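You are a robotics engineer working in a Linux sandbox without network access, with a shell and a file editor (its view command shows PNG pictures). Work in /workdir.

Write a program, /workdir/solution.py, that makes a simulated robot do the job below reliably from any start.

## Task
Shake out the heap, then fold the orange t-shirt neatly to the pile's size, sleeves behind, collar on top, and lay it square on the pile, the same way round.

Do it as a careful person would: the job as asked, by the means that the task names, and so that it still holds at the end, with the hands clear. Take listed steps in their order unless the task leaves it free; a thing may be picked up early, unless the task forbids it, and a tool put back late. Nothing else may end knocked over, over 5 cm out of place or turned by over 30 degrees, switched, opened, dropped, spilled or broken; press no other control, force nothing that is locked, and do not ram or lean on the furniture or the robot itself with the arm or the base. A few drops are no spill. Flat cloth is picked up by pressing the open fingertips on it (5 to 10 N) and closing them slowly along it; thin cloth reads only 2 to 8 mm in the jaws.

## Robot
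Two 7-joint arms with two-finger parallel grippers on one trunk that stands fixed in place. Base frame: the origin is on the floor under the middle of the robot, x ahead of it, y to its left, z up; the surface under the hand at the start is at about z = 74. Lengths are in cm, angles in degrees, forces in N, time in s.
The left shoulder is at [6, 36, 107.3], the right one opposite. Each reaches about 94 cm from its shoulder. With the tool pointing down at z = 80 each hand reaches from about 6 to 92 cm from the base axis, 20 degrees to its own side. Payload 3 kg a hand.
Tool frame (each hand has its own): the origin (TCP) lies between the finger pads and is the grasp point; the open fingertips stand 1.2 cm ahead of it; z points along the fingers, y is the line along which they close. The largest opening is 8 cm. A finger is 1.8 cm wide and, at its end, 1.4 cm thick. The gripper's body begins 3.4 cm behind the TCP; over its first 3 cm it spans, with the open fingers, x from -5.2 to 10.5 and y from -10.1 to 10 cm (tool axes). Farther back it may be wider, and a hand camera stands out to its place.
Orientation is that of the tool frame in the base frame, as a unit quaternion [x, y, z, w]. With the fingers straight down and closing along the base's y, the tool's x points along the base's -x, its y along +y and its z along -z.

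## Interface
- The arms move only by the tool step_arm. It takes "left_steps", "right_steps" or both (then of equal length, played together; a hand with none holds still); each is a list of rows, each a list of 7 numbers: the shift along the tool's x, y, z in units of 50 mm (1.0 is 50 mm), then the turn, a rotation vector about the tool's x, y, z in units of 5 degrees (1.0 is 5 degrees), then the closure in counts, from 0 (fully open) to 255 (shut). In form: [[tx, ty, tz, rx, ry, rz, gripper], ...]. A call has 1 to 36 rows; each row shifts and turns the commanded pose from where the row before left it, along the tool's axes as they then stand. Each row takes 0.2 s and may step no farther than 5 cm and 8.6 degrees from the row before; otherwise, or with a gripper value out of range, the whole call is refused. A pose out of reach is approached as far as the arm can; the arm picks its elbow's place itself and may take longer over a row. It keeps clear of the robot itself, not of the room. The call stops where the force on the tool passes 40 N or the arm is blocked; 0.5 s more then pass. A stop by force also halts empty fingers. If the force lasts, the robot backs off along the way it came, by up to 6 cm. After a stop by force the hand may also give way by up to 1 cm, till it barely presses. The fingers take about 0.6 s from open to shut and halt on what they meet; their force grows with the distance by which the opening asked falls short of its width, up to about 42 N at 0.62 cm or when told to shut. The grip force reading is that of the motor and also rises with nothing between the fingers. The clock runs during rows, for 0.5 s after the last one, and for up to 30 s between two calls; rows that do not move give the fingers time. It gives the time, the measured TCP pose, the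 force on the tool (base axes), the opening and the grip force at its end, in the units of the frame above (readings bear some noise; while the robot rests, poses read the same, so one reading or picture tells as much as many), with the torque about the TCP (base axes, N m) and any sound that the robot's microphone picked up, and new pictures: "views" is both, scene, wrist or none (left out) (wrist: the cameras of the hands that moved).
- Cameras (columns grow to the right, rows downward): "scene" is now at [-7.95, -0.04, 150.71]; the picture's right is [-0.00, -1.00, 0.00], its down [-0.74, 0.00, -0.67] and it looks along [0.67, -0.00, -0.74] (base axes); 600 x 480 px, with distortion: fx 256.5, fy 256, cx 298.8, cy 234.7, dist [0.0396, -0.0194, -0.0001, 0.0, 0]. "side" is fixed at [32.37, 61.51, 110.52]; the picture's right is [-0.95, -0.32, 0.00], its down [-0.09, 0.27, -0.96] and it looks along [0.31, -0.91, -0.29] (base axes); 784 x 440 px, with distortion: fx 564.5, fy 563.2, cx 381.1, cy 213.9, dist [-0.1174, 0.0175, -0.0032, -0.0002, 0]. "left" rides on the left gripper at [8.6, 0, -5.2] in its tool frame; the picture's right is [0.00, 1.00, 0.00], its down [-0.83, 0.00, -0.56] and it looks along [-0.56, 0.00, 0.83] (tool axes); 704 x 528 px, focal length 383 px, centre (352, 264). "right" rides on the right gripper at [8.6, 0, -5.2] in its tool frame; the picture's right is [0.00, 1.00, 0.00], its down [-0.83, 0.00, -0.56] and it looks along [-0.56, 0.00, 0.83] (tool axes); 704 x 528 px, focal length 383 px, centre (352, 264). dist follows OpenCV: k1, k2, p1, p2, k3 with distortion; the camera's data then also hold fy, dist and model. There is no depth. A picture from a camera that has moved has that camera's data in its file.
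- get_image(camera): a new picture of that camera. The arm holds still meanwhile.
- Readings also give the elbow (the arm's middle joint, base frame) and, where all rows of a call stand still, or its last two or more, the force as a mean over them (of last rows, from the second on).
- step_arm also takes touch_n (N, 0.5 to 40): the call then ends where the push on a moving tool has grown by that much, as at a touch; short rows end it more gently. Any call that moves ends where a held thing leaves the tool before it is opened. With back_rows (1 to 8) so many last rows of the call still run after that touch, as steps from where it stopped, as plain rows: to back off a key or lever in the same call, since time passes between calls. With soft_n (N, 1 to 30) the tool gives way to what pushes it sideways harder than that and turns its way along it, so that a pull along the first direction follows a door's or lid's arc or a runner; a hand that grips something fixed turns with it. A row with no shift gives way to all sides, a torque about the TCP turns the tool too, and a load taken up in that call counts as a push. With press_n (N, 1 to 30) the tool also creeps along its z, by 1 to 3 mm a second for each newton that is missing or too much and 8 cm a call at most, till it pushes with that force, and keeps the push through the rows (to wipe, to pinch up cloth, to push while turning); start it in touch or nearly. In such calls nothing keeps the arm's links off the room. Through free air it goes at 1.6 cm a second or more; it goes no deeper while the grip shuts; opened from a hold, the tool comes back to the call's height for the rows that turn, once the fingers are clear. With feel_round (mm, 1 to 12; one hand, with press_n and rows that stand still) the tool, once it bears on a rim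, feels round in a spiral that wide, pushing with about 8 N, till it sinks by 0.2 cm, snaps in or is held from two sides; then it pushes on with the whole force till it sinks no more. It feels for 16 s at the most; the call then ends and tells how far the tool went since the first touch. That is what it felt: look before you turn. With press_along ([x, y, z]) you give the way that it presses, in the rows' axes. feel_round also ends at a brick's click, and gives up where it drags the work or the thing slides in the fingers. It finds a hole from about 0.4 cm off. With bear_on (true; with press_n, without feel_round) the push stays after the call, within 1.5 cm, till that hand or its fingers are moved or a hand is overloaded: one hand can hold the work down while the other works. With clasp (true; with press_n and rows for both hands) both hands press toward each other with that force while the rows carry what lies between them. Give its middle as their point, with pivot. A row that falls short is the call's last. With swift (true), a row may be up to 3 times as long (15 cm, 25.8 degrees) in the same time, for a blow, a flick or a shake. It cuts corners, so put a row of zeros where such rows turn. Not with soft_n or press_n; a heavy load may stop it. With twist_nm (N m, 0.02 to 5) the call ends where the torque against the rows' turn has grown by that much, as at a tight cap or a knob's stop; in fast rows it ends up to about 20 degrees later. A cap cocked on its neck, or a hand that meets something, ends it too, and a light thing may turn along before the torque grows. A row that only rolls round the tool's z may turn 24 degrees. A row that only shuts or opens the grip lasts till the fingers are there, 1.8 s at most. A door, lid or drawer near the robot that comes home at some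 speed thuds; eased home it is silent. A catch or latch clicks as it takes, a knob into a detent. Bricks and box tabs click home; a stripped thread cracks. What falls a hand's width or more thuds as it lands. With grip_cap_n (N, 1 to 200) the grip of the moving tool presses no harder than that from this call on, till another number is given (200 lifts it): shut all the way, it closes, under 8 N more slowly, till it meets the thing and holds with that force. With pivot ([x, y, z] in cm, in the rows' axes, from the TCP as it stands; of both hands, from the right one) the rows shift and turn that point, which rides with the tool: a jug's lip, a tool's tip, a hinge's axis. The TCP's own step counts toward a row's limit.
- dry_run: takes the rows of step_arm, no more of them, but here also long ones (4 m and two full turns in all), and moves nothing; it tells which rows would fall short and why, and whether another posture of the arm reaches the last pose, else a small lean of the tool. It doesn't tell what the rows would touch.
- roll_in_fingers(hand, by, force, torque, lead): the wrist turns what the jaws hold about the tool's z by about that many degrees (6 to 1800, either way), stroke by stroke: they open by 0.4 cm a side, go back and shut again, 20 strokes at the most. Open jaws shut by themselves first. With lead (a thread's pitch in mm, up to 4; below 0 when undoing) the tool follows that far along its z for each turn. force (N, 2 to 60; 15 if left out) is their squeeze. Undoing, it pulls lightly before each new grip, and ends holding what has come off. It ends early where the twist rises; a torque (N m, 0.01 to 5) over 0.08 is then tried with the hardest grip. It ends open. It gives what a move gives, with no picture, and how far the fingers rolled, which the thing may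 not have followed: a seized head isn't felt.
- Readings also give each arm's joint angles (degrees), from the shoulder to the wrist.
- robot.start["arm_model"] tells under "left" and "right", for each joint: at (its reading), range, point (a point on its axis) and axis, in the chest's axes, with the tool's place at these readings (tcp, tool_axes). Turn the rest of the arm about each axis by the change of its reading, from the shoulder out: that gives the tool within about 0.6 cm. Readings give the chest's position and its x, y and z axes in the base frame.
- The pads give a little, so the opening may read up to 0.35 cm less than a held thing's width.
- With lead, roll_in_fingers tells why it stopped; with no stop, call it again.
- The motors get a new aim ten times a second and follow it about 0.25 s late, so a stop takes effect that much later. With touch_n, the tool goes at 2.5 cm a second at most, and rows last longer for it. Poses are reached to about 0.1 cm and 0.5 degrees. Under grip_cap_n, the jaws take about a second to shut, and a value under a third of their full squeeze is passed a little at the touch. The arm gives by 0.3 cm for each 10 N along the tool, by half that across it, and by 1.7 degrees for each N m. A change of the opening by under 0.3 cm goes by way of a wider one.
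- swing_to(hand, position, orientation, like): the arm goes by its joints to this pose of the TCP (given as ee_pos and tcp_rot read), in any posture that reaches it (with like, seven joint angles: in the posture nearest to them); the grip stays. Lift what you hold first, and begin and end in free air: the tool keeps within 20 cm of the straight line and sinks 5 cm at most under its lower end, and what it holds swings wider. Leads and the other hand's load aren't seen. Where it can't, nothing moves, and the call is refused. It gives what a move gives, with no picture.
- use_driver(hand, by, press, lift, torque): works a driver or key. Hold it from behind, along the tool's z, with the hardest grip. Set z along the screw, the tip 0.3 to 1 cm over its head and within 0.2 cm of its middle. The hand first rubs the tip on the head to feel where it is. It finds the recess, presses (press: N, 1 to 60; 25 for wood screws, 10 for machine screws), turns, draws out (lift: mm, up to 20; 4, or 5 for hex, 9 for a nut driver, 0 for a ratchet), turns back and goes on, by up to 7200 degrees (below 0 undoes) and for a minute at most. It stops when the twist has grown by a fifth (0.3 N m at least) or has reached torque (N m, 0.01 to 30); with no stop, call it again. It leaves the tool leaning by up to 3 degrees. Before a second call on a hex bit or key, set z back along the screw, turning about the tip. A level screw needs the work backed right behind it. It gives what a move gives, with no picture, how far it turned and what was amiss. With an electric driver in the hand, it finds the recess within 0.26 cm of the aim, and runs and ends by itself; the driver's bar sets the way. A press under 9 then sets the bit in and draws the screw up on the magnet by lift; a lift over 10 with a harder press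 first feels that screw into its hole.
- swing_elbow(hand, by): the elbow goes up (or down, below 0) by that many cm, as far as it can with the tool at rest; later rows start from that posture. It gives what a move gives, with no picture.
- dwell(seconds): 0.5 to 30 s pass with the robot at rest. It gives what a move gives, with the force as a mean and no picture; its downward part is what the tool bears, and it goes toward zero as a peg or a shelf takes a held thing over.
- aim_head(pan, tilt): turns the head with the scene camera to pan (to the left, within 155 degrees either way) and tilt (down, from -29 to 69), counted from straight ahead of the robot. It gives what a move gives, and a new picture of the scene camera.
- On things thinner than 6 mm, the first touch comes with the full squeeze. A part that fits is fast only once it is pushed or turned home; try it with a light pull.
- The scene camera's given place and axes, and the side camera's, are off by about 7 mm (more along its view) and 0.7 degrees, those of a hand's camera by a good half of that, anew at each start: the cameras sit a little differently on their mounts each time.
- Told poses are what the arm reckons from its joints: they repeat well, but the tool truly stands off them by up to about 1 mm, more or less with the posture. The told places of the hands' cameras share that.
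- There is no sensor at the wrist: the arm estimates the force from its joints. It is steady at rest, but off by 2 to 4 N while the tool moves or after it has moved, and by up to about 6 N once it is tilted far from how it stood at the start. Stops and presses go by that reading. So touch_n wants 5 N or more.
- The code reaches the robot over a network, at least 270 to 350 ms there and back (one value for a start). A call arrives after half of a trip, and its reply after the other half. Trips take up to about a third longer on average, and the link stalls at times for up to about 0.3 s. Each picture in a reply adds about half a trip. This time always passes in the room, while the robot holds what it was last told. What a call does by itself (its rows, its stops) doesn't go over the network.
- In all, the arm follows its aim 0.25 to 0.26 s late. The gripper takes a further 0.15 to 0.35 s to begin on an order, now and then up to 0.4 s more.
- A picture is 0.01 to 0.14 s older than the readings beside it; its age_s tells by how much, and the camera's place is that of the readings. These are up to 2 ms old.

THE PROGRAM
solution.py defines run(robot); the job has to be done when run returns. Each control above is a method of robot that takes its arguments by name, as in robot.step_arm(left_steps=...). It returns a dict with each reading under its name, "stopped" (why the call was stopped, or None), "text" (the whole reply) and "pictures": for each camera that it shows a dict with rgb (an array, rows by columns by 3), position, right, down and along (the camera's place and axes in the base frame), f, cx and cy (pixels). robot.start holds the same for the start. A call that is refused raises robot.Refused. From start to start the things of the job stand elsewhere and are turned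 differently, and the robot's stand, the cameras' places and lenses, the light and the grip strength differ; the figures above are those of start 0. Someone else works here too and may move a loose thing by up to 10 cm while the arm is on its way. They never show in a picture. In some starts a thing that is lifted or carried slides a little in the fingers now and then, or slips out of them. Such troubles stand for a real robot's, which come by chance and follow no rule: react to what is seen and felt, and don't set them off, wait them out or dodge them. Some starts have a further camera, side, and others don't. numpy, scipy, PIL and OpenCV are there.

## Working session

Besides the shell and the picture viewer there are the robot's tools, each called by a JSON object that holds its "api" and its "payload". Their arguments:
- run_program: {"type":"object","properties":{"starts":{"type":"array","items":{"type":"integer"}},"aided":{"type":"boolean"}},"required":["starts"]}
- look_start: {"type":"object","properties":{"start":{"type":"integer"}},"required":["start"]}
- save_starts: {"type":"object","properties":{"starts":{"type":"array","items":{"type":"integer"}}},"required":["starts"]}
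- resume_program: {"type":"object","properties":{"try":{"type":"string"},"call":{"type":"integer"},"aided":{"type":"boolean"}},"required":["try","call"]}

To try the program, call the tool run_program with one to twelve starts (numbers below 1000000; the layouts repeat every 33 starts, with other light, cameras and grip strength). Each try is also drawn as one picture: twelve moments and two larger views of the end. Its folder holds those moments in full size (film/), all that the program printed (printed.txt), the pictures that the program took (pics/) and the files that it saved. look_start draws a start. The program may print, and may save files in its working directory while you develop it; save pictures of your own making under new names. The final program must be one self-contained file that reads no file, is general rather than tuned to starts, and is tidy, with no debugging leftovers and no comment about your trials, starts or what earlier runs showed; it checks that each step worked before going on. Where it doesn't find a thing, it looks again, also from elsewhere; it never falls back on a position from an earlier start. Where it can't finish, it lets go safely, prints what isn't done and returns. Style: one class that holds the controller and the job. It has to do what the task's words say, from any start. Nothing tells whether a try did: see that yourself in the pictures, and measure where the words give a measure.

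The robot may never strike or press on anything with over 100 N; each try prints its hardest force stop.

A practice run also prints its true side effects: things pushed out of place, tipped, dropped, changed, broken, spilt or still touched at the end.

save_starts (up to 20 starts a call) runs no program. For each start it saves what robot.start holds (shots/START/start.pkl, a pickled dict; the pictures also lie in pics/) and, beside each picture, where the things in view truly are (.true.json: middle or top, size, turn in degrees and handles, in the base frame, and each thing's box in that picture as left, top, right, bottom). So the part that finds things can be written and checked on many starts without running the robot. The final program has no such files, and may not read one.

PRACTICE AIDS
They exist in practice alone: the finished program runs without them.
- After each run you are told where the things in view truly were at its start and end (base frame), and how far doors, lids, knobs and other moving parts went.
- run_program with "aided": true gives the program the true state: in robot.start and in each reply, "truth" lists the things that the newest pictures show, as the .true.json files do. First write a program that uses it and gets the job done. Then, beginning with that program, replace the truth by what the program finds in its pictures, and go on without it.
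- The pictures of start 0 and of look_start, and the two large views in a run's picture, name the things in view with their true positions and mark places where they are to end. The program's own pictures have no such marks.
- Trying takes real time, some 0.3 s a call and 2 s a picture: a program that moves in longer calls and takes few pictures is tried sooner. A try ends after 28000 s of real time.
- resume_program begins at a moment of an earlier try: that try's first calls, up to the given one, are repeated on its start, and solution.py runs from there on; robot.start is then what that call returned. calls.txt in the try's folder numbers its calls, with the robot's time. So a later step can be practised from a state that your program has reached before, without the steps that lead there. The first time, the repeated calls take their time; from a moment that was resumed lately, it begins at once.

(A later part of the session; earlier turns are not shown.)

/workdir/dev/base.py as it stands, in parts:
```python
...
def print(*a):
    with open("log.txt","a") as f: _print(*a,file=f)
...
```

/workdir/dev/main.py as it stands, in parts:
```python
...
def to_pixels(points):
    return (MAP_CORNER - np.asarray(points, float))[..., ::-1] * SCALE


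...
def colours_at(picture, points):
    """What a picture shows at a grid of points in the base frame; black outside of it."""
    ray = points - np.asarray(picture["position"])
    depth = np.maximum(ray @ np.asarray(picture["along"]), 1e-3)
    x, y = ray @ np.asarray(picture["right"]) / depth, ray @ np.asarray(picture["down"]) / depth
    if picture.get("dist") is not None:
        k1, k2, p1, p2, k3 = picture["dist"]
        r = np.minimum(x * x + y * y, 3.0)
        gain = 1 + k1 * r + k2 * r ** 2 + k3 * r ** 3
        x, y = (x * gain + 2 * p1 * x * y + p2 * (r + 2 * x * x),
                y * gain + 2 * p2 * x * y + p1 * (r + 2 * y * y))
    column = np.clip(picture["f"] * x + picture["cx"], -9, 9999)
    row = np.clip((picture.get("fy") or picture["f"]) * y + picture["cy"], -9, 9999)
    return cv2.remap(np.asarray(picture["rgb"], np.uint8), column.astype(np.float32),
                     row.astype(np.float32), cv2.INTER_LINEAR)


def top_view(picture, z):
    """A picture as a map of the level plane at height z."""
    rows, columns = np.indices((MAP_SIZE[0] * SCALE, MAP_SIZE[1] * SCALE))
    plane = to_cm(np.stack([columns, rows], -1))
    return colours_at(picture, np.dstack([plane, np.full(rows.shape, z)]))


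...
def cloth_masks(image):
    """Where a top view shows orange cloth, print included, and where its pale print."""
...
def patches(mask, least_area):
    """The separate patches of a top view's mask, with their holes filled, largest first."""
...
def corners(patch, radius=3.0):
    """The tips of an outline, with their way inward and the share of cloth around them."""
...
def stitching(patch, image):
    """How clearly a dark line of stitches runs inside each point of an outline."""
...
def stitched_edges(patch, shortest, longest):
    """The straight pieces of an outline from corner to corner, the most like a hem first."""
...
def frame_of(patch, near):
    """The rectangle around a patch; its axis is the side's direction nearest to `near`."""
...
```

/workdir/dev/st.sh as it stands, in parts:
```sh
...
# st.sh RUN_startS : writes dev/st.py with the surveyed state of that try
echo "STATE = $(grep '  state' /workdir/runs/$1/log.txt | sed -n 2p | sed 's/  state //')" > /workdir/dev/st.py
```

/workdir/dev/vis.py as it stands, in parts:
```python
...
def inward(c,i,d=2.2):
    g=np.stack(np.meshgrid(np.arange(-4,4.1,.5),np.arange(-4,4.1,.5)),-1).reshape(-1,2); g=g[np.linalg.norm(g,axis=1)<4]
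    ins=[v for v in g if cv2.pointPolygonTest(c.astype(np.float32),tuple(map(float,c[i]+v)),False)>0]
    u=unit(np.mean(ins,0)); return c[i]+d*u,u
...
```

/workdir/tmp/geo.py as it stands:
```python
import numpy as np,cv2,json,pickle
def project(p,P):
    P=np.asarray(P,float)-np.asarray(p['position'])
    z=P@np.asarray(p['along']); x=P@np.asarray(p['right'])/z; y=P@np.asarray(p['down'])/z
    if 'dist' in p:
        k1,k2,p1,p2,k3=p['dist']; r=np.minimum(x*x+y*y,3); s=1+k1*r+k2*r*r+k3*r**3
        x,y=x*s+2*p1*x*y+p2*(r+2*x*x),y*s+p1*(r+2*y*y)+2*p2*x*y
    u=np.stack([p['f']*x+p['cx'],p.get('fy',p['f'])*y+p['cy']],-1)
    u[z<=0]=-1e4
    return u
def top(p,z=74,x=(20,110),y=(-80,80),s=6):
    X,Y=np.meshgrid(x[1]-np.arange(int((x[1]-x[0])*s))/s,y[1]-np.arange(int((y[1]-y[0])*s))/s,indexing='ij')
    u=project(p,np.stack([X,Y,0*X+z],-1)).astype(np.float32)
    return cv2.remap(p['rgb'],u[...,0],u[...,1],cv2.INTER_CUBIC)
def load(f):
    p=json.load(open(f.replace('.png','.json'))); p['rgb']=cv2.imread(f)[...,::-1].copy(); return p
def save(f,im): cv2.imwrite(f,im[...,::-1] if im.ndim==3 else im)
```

View /workdir/tmp/m.png

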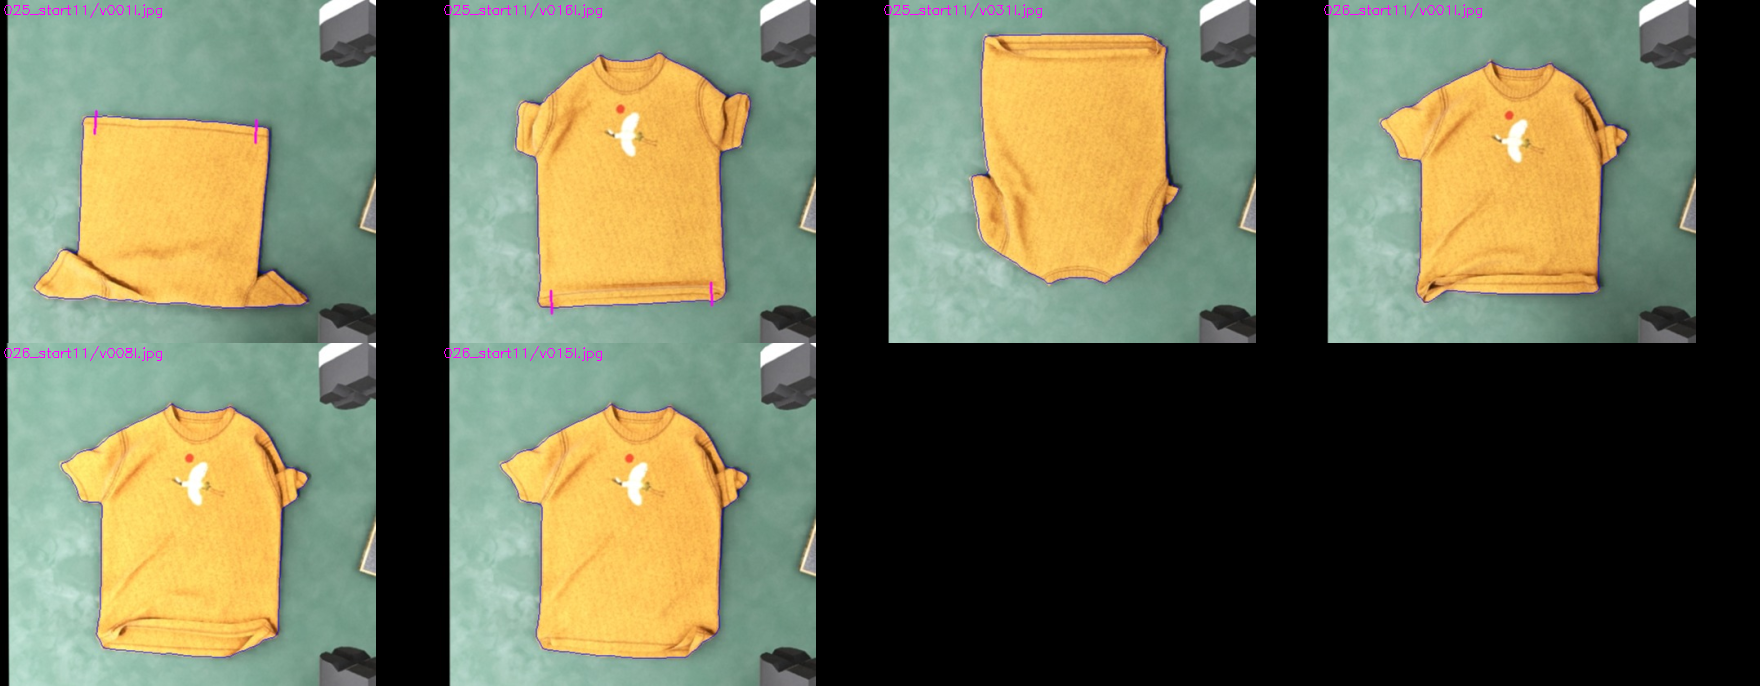

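```bash
cd /workdir; ls runs/024_start3/pics | tail -8 | tr '\n' ' '; tail -4 runs/013_start24/log.txt | cut -c1-200; grep -E "fold_in_half|let_go" runs/016_start3/log.txt | cut -c1-220 | head -5; cat > tmp/t7.py <<'E'
import sys,glob,ast,cv2,numpy as np
sys.path[:0]=['/workdir/dev','/workdir/tmp']
from geo import load
from main import *
def crop(im,c,w=36,k=1.6): 
    p=to_pixels(c); return cv2.resize(cv2.getRectSubPix(im,(w*7,w*7),(float(p[0]),float(p[1]))),None,fx=k,fy=k,interpolation=2)[...,::-1]
out=[]
for f in sorted(glob.glob('runs/024_start3/pics/*right.png'))[-2:]:
    p=load(f); p['position']=np.array(p['position'])-[.38,.19,0]; im=top_view(p,81)
    pa=patches(cloth_masks(im)[0],100)[0]; fr=frame_of(pa,20); print(fr)
    cv2.polylines(im,[to_pixels(cv2.boxPoints(((59.72,-27.38),(22.9,18.9),21))).round().astype(np.int32)],True,(0,0,255)); out.append(crop(im,(59.7,-27.4)))
p=load(sorted(glob.glob('runs/025_start11/pics/*left.png'))[-1]); im=top_view(p,74.5); c,pale=cloth_masks(im); im[pale>0]=(255,0,255); out.append(crop(im,(60,18),64,.9))
for r in ('013_start11','013_start7','013_start15','013_start24','013_start19'):
    p=load(sorted(glob.glob(f'runs/{r}/pics/*right.png'))[2]); im=top_view(p,77.7); pa=min(patches(cloth_masks(im)[0],100),key=lambda q:np.linalg.norm(q.centre-p['position'][:2])); fr=frame_of(pa,0); print(round(fr.length,1),round(fr.width,1)); out.append(crop(im,fr.centre))
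cv2.imwrite('tmp/m.png',np.vstack([np.hstack(out[:4]),np.hstack(out[4:])]))
E
python3 tmp/t7.py
```

```text
211_right.json 211_right.png 212_side.json 212_side.png 228_right.json 228_right.png 229_side.json 229_side.png   File "solution.py", line 339, in check_hold
    raise RuntimeError("the cloth is not in the fingers")
RuntimeError: the cloth is not in the fingers

#7 [89s t=462.5] fold_in_half | l [55.9, 27.3, 79.2] F[0, 0, 2] g0.24/33 e[25, 63, 109] | r [42.6, 26.5, 80.1] F[1, 0, 1] g0.23/34 e[18, -9, 120] 
#8 [103s t=465.4] let_go | l [55.8, 31.8, 81.2] F[1, 0, 2] g2.04/0 e[22, 64, 110] | r [42.6, 31.0, 80.9] F[0, -1, 0] g2.03/0 e[18, -7, 117] 
    s.fold_in_half(s.measure_strip(np.array([0, 1.0])))
  File "solution.py", line 661, in fold_in_half
    self.let_go(HANDS, way)
namespace(centre=array([ 58.21643741, -27.40701664]), axis=array([0.91793278, 0.39673595]), length=np.float64(24.16100114596096), width=np.float64(19.167068469601475), fill=np.float64(0.8814903836299487))
namespace(centre=array([ 58.52559017, -27.8833342 ]), axis=array([0.93163303, 0.36340046]), length=np.float64(23.783444363752515), width=np.float64(18.92106423799933), fill=np.float64(0.9121378198927108))
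22.7 18.9
22.4 18.6
22.2 18.5
22.4 18.4
21.8 18.1
```

View /workdir/tmp/m.png

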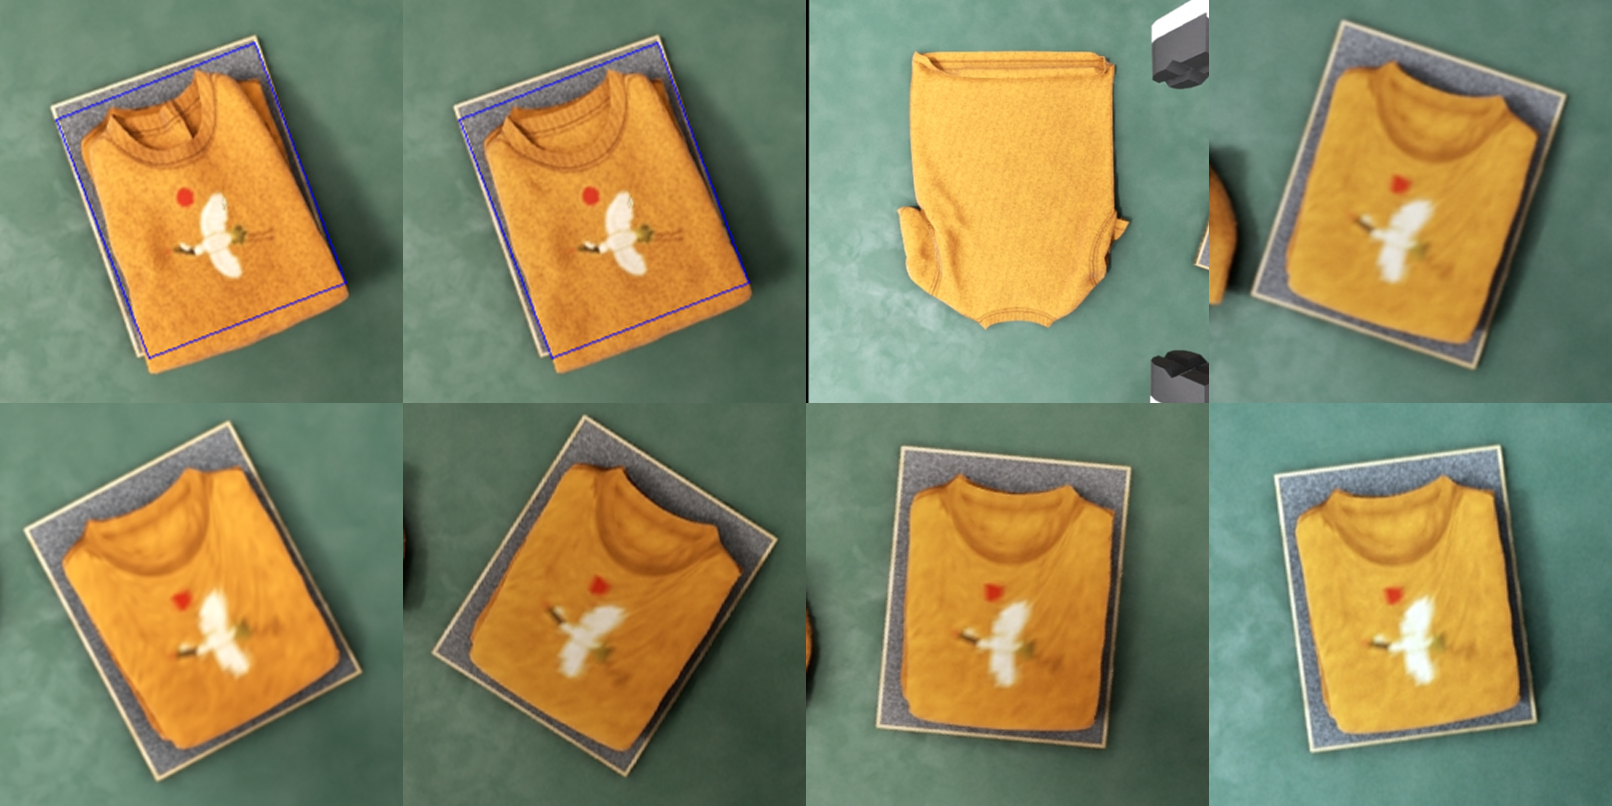

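```bash
cd /workdir; cat > tmp/t8.py <<'E'
import sys,glob,ast,cv2,numpy as np
sys.path[:0]=['/workdir/dev','/workdir/tmp']
from geo import load
from main import *
out=[]
for a in sys.argv[1:]:
    r,s,cs=a.split(':')
    for c in cs.split(','):
        p=load(f'runs/{r}_start{s}/pics/{int(c):03d}_left.png'); im=top_view(p,74.5); pa=patches(cloth_masks(im)[0],100)[0]; pa.image=im
        st=stitching(pa,im); cuffs=stitched_edges(pa,5.4,10.8); k=1.0; c0=to_pixels(pa.centre); v=cv2.getRectSubPix(im,(390,300),tuple(map(float,c0)))[...,::-1].copy()
        for t in corners(pa):
            seam=max(st.take(t.index+w*np.arange(4,24),mode='wrap').mean() for w in (1,-1))
            cuff=max([0]+[e.score for e in cuffs for q in e.ends if q.index==t.index])
            q=(to_pixels(t.at)-c0+(195,150)).astype(int); cv2.circle(v,tuple(q.tolist()),2,(255,0,0),-1)
            cv2.putText(v,f'{seam*9.9:.0f}/{cuff*9.9:.0f}/{t.share*100:.0f}',(int(np.clip(q[0]-25,0,335)),int(q[1]+(14 if t.inward[0]>0 else -5))),0,.42,(255,255,255),1)
        out.append(v)
while len(out)%5: out.append(out[0]*0)
cv2.imwrite('tmp/m.png',np.vstack([np.hstack(out[i:i+5]) for i in range(0,len(out),5)]))
E
python3 tmp/t8.py 013:3:19,30,44 013:11:19,44 013:15:19,46 013:17:19 013:24:19 013:29:18,94 013:19:18,43,57,85 013:7:19,44,58 012:15:33 012:24:33
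```

```text
Traceback (most recent call last):
  File "/workdir/tmp/t8.py", line 9, in <module>
    p=load(f'runs/{r}_start{s}/pics/{int(c):03d}_left.png'); im=top_view(p,74.5); pa=patches(cloth_masks(im)[0],100)[0]; pa.image=im
  File "/workdir/tmp/geo.py", line 16, in load
    p=json.load(open(f.replace('.png','.json'))); p['rgb']=cv2.imread(f)[...,::-1].copy(); return p
                ~~~~^^^^^^^^^^^^^^^^^^^^^^^^^^^
FileNotFoundError: [Errno 2] No such file or directory: 'runs/013_start3/pics/019_left.json'
```

View /workdir/tmp/m.png

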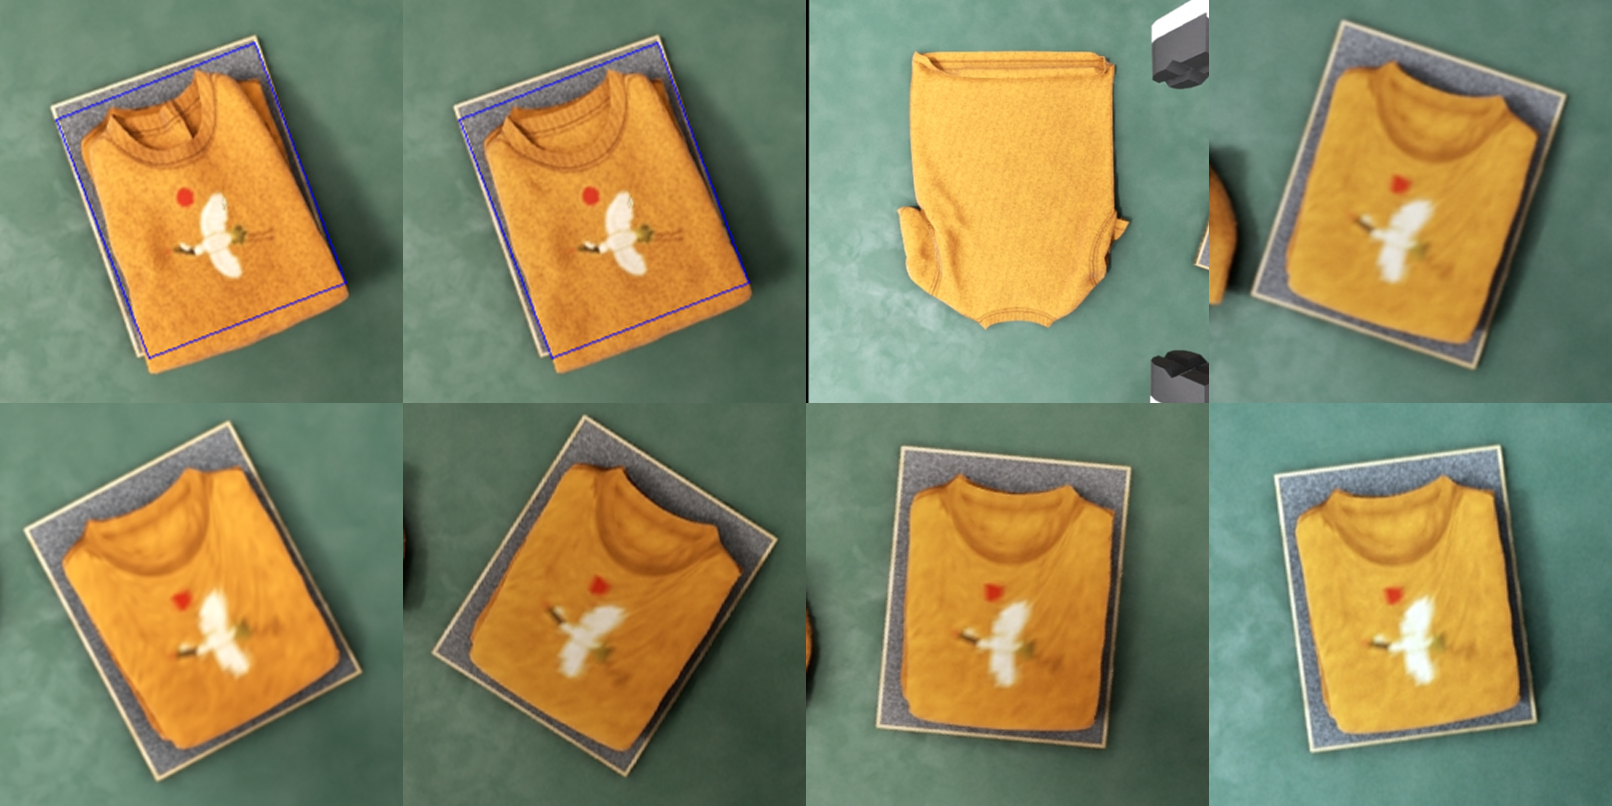

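```bash
cd /workdir; ls runs/013_start3/pics | grep left.png | tr '\n' ' '; sed -i "s|p=load(f'runs/{r}_start{s}/pics/{int(c):03d}_left.png')|p=load(min(glob.glob(f'runs/{r}_start{s}/pics/*_left.png'),key=lambda f:abs(int(f.split('/')[-1][:3])-int(c))))|" tmp/t8.py; python3 tmp/t8.py 013:3:19,30,44 013:11:19,44 013:15:19,46 013:17:19 013:24:19 013:29:18,94 013:19:18,43,57,85 013:7:19,44,58 012:15:33 012:24:33 && echo ok
```

```text
000_left.png 020_left.png 022_left.png 025_left.png 041_left.png 061_left.png 080_left.png 098_left.png 115_left.png 133_left.png 149_left.png 162_left.png 173_left.png 184_left.png ok
```

```bash
cd /workdir; cat >> tmp/geo.py <<'E'
def look_pic(r,s,c):
    import glob
    vs=[int(f.split('/')[-1][1:4]) for f in sorted(glob.glob(f'/workdir/runs/{r}_start{s}/v*l.jpg'))]
    L=sorted(glob.glob(f'/workdir/runs/{r}_start{s}/pics/*_left.png'))
    return load(L[len(L)-len(vs)+vs.index(int(c))])
E
sed -i "s|p=load(min(glob.*int(c))));|p=look_pic(r,s,c);|; s/from geo import load/from geo import load,look_pic/" tmp/t8.py; python3 tmp/t8.py 013:3:19,30,44 013:11:19,44 013:15:19,46 013:17:19 013:24:19 013:29:18,94 013:19:18,43,57,85 013:7:19,44,58 012:15:33 012:24:33 && echo ok
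```

```text
ok
```

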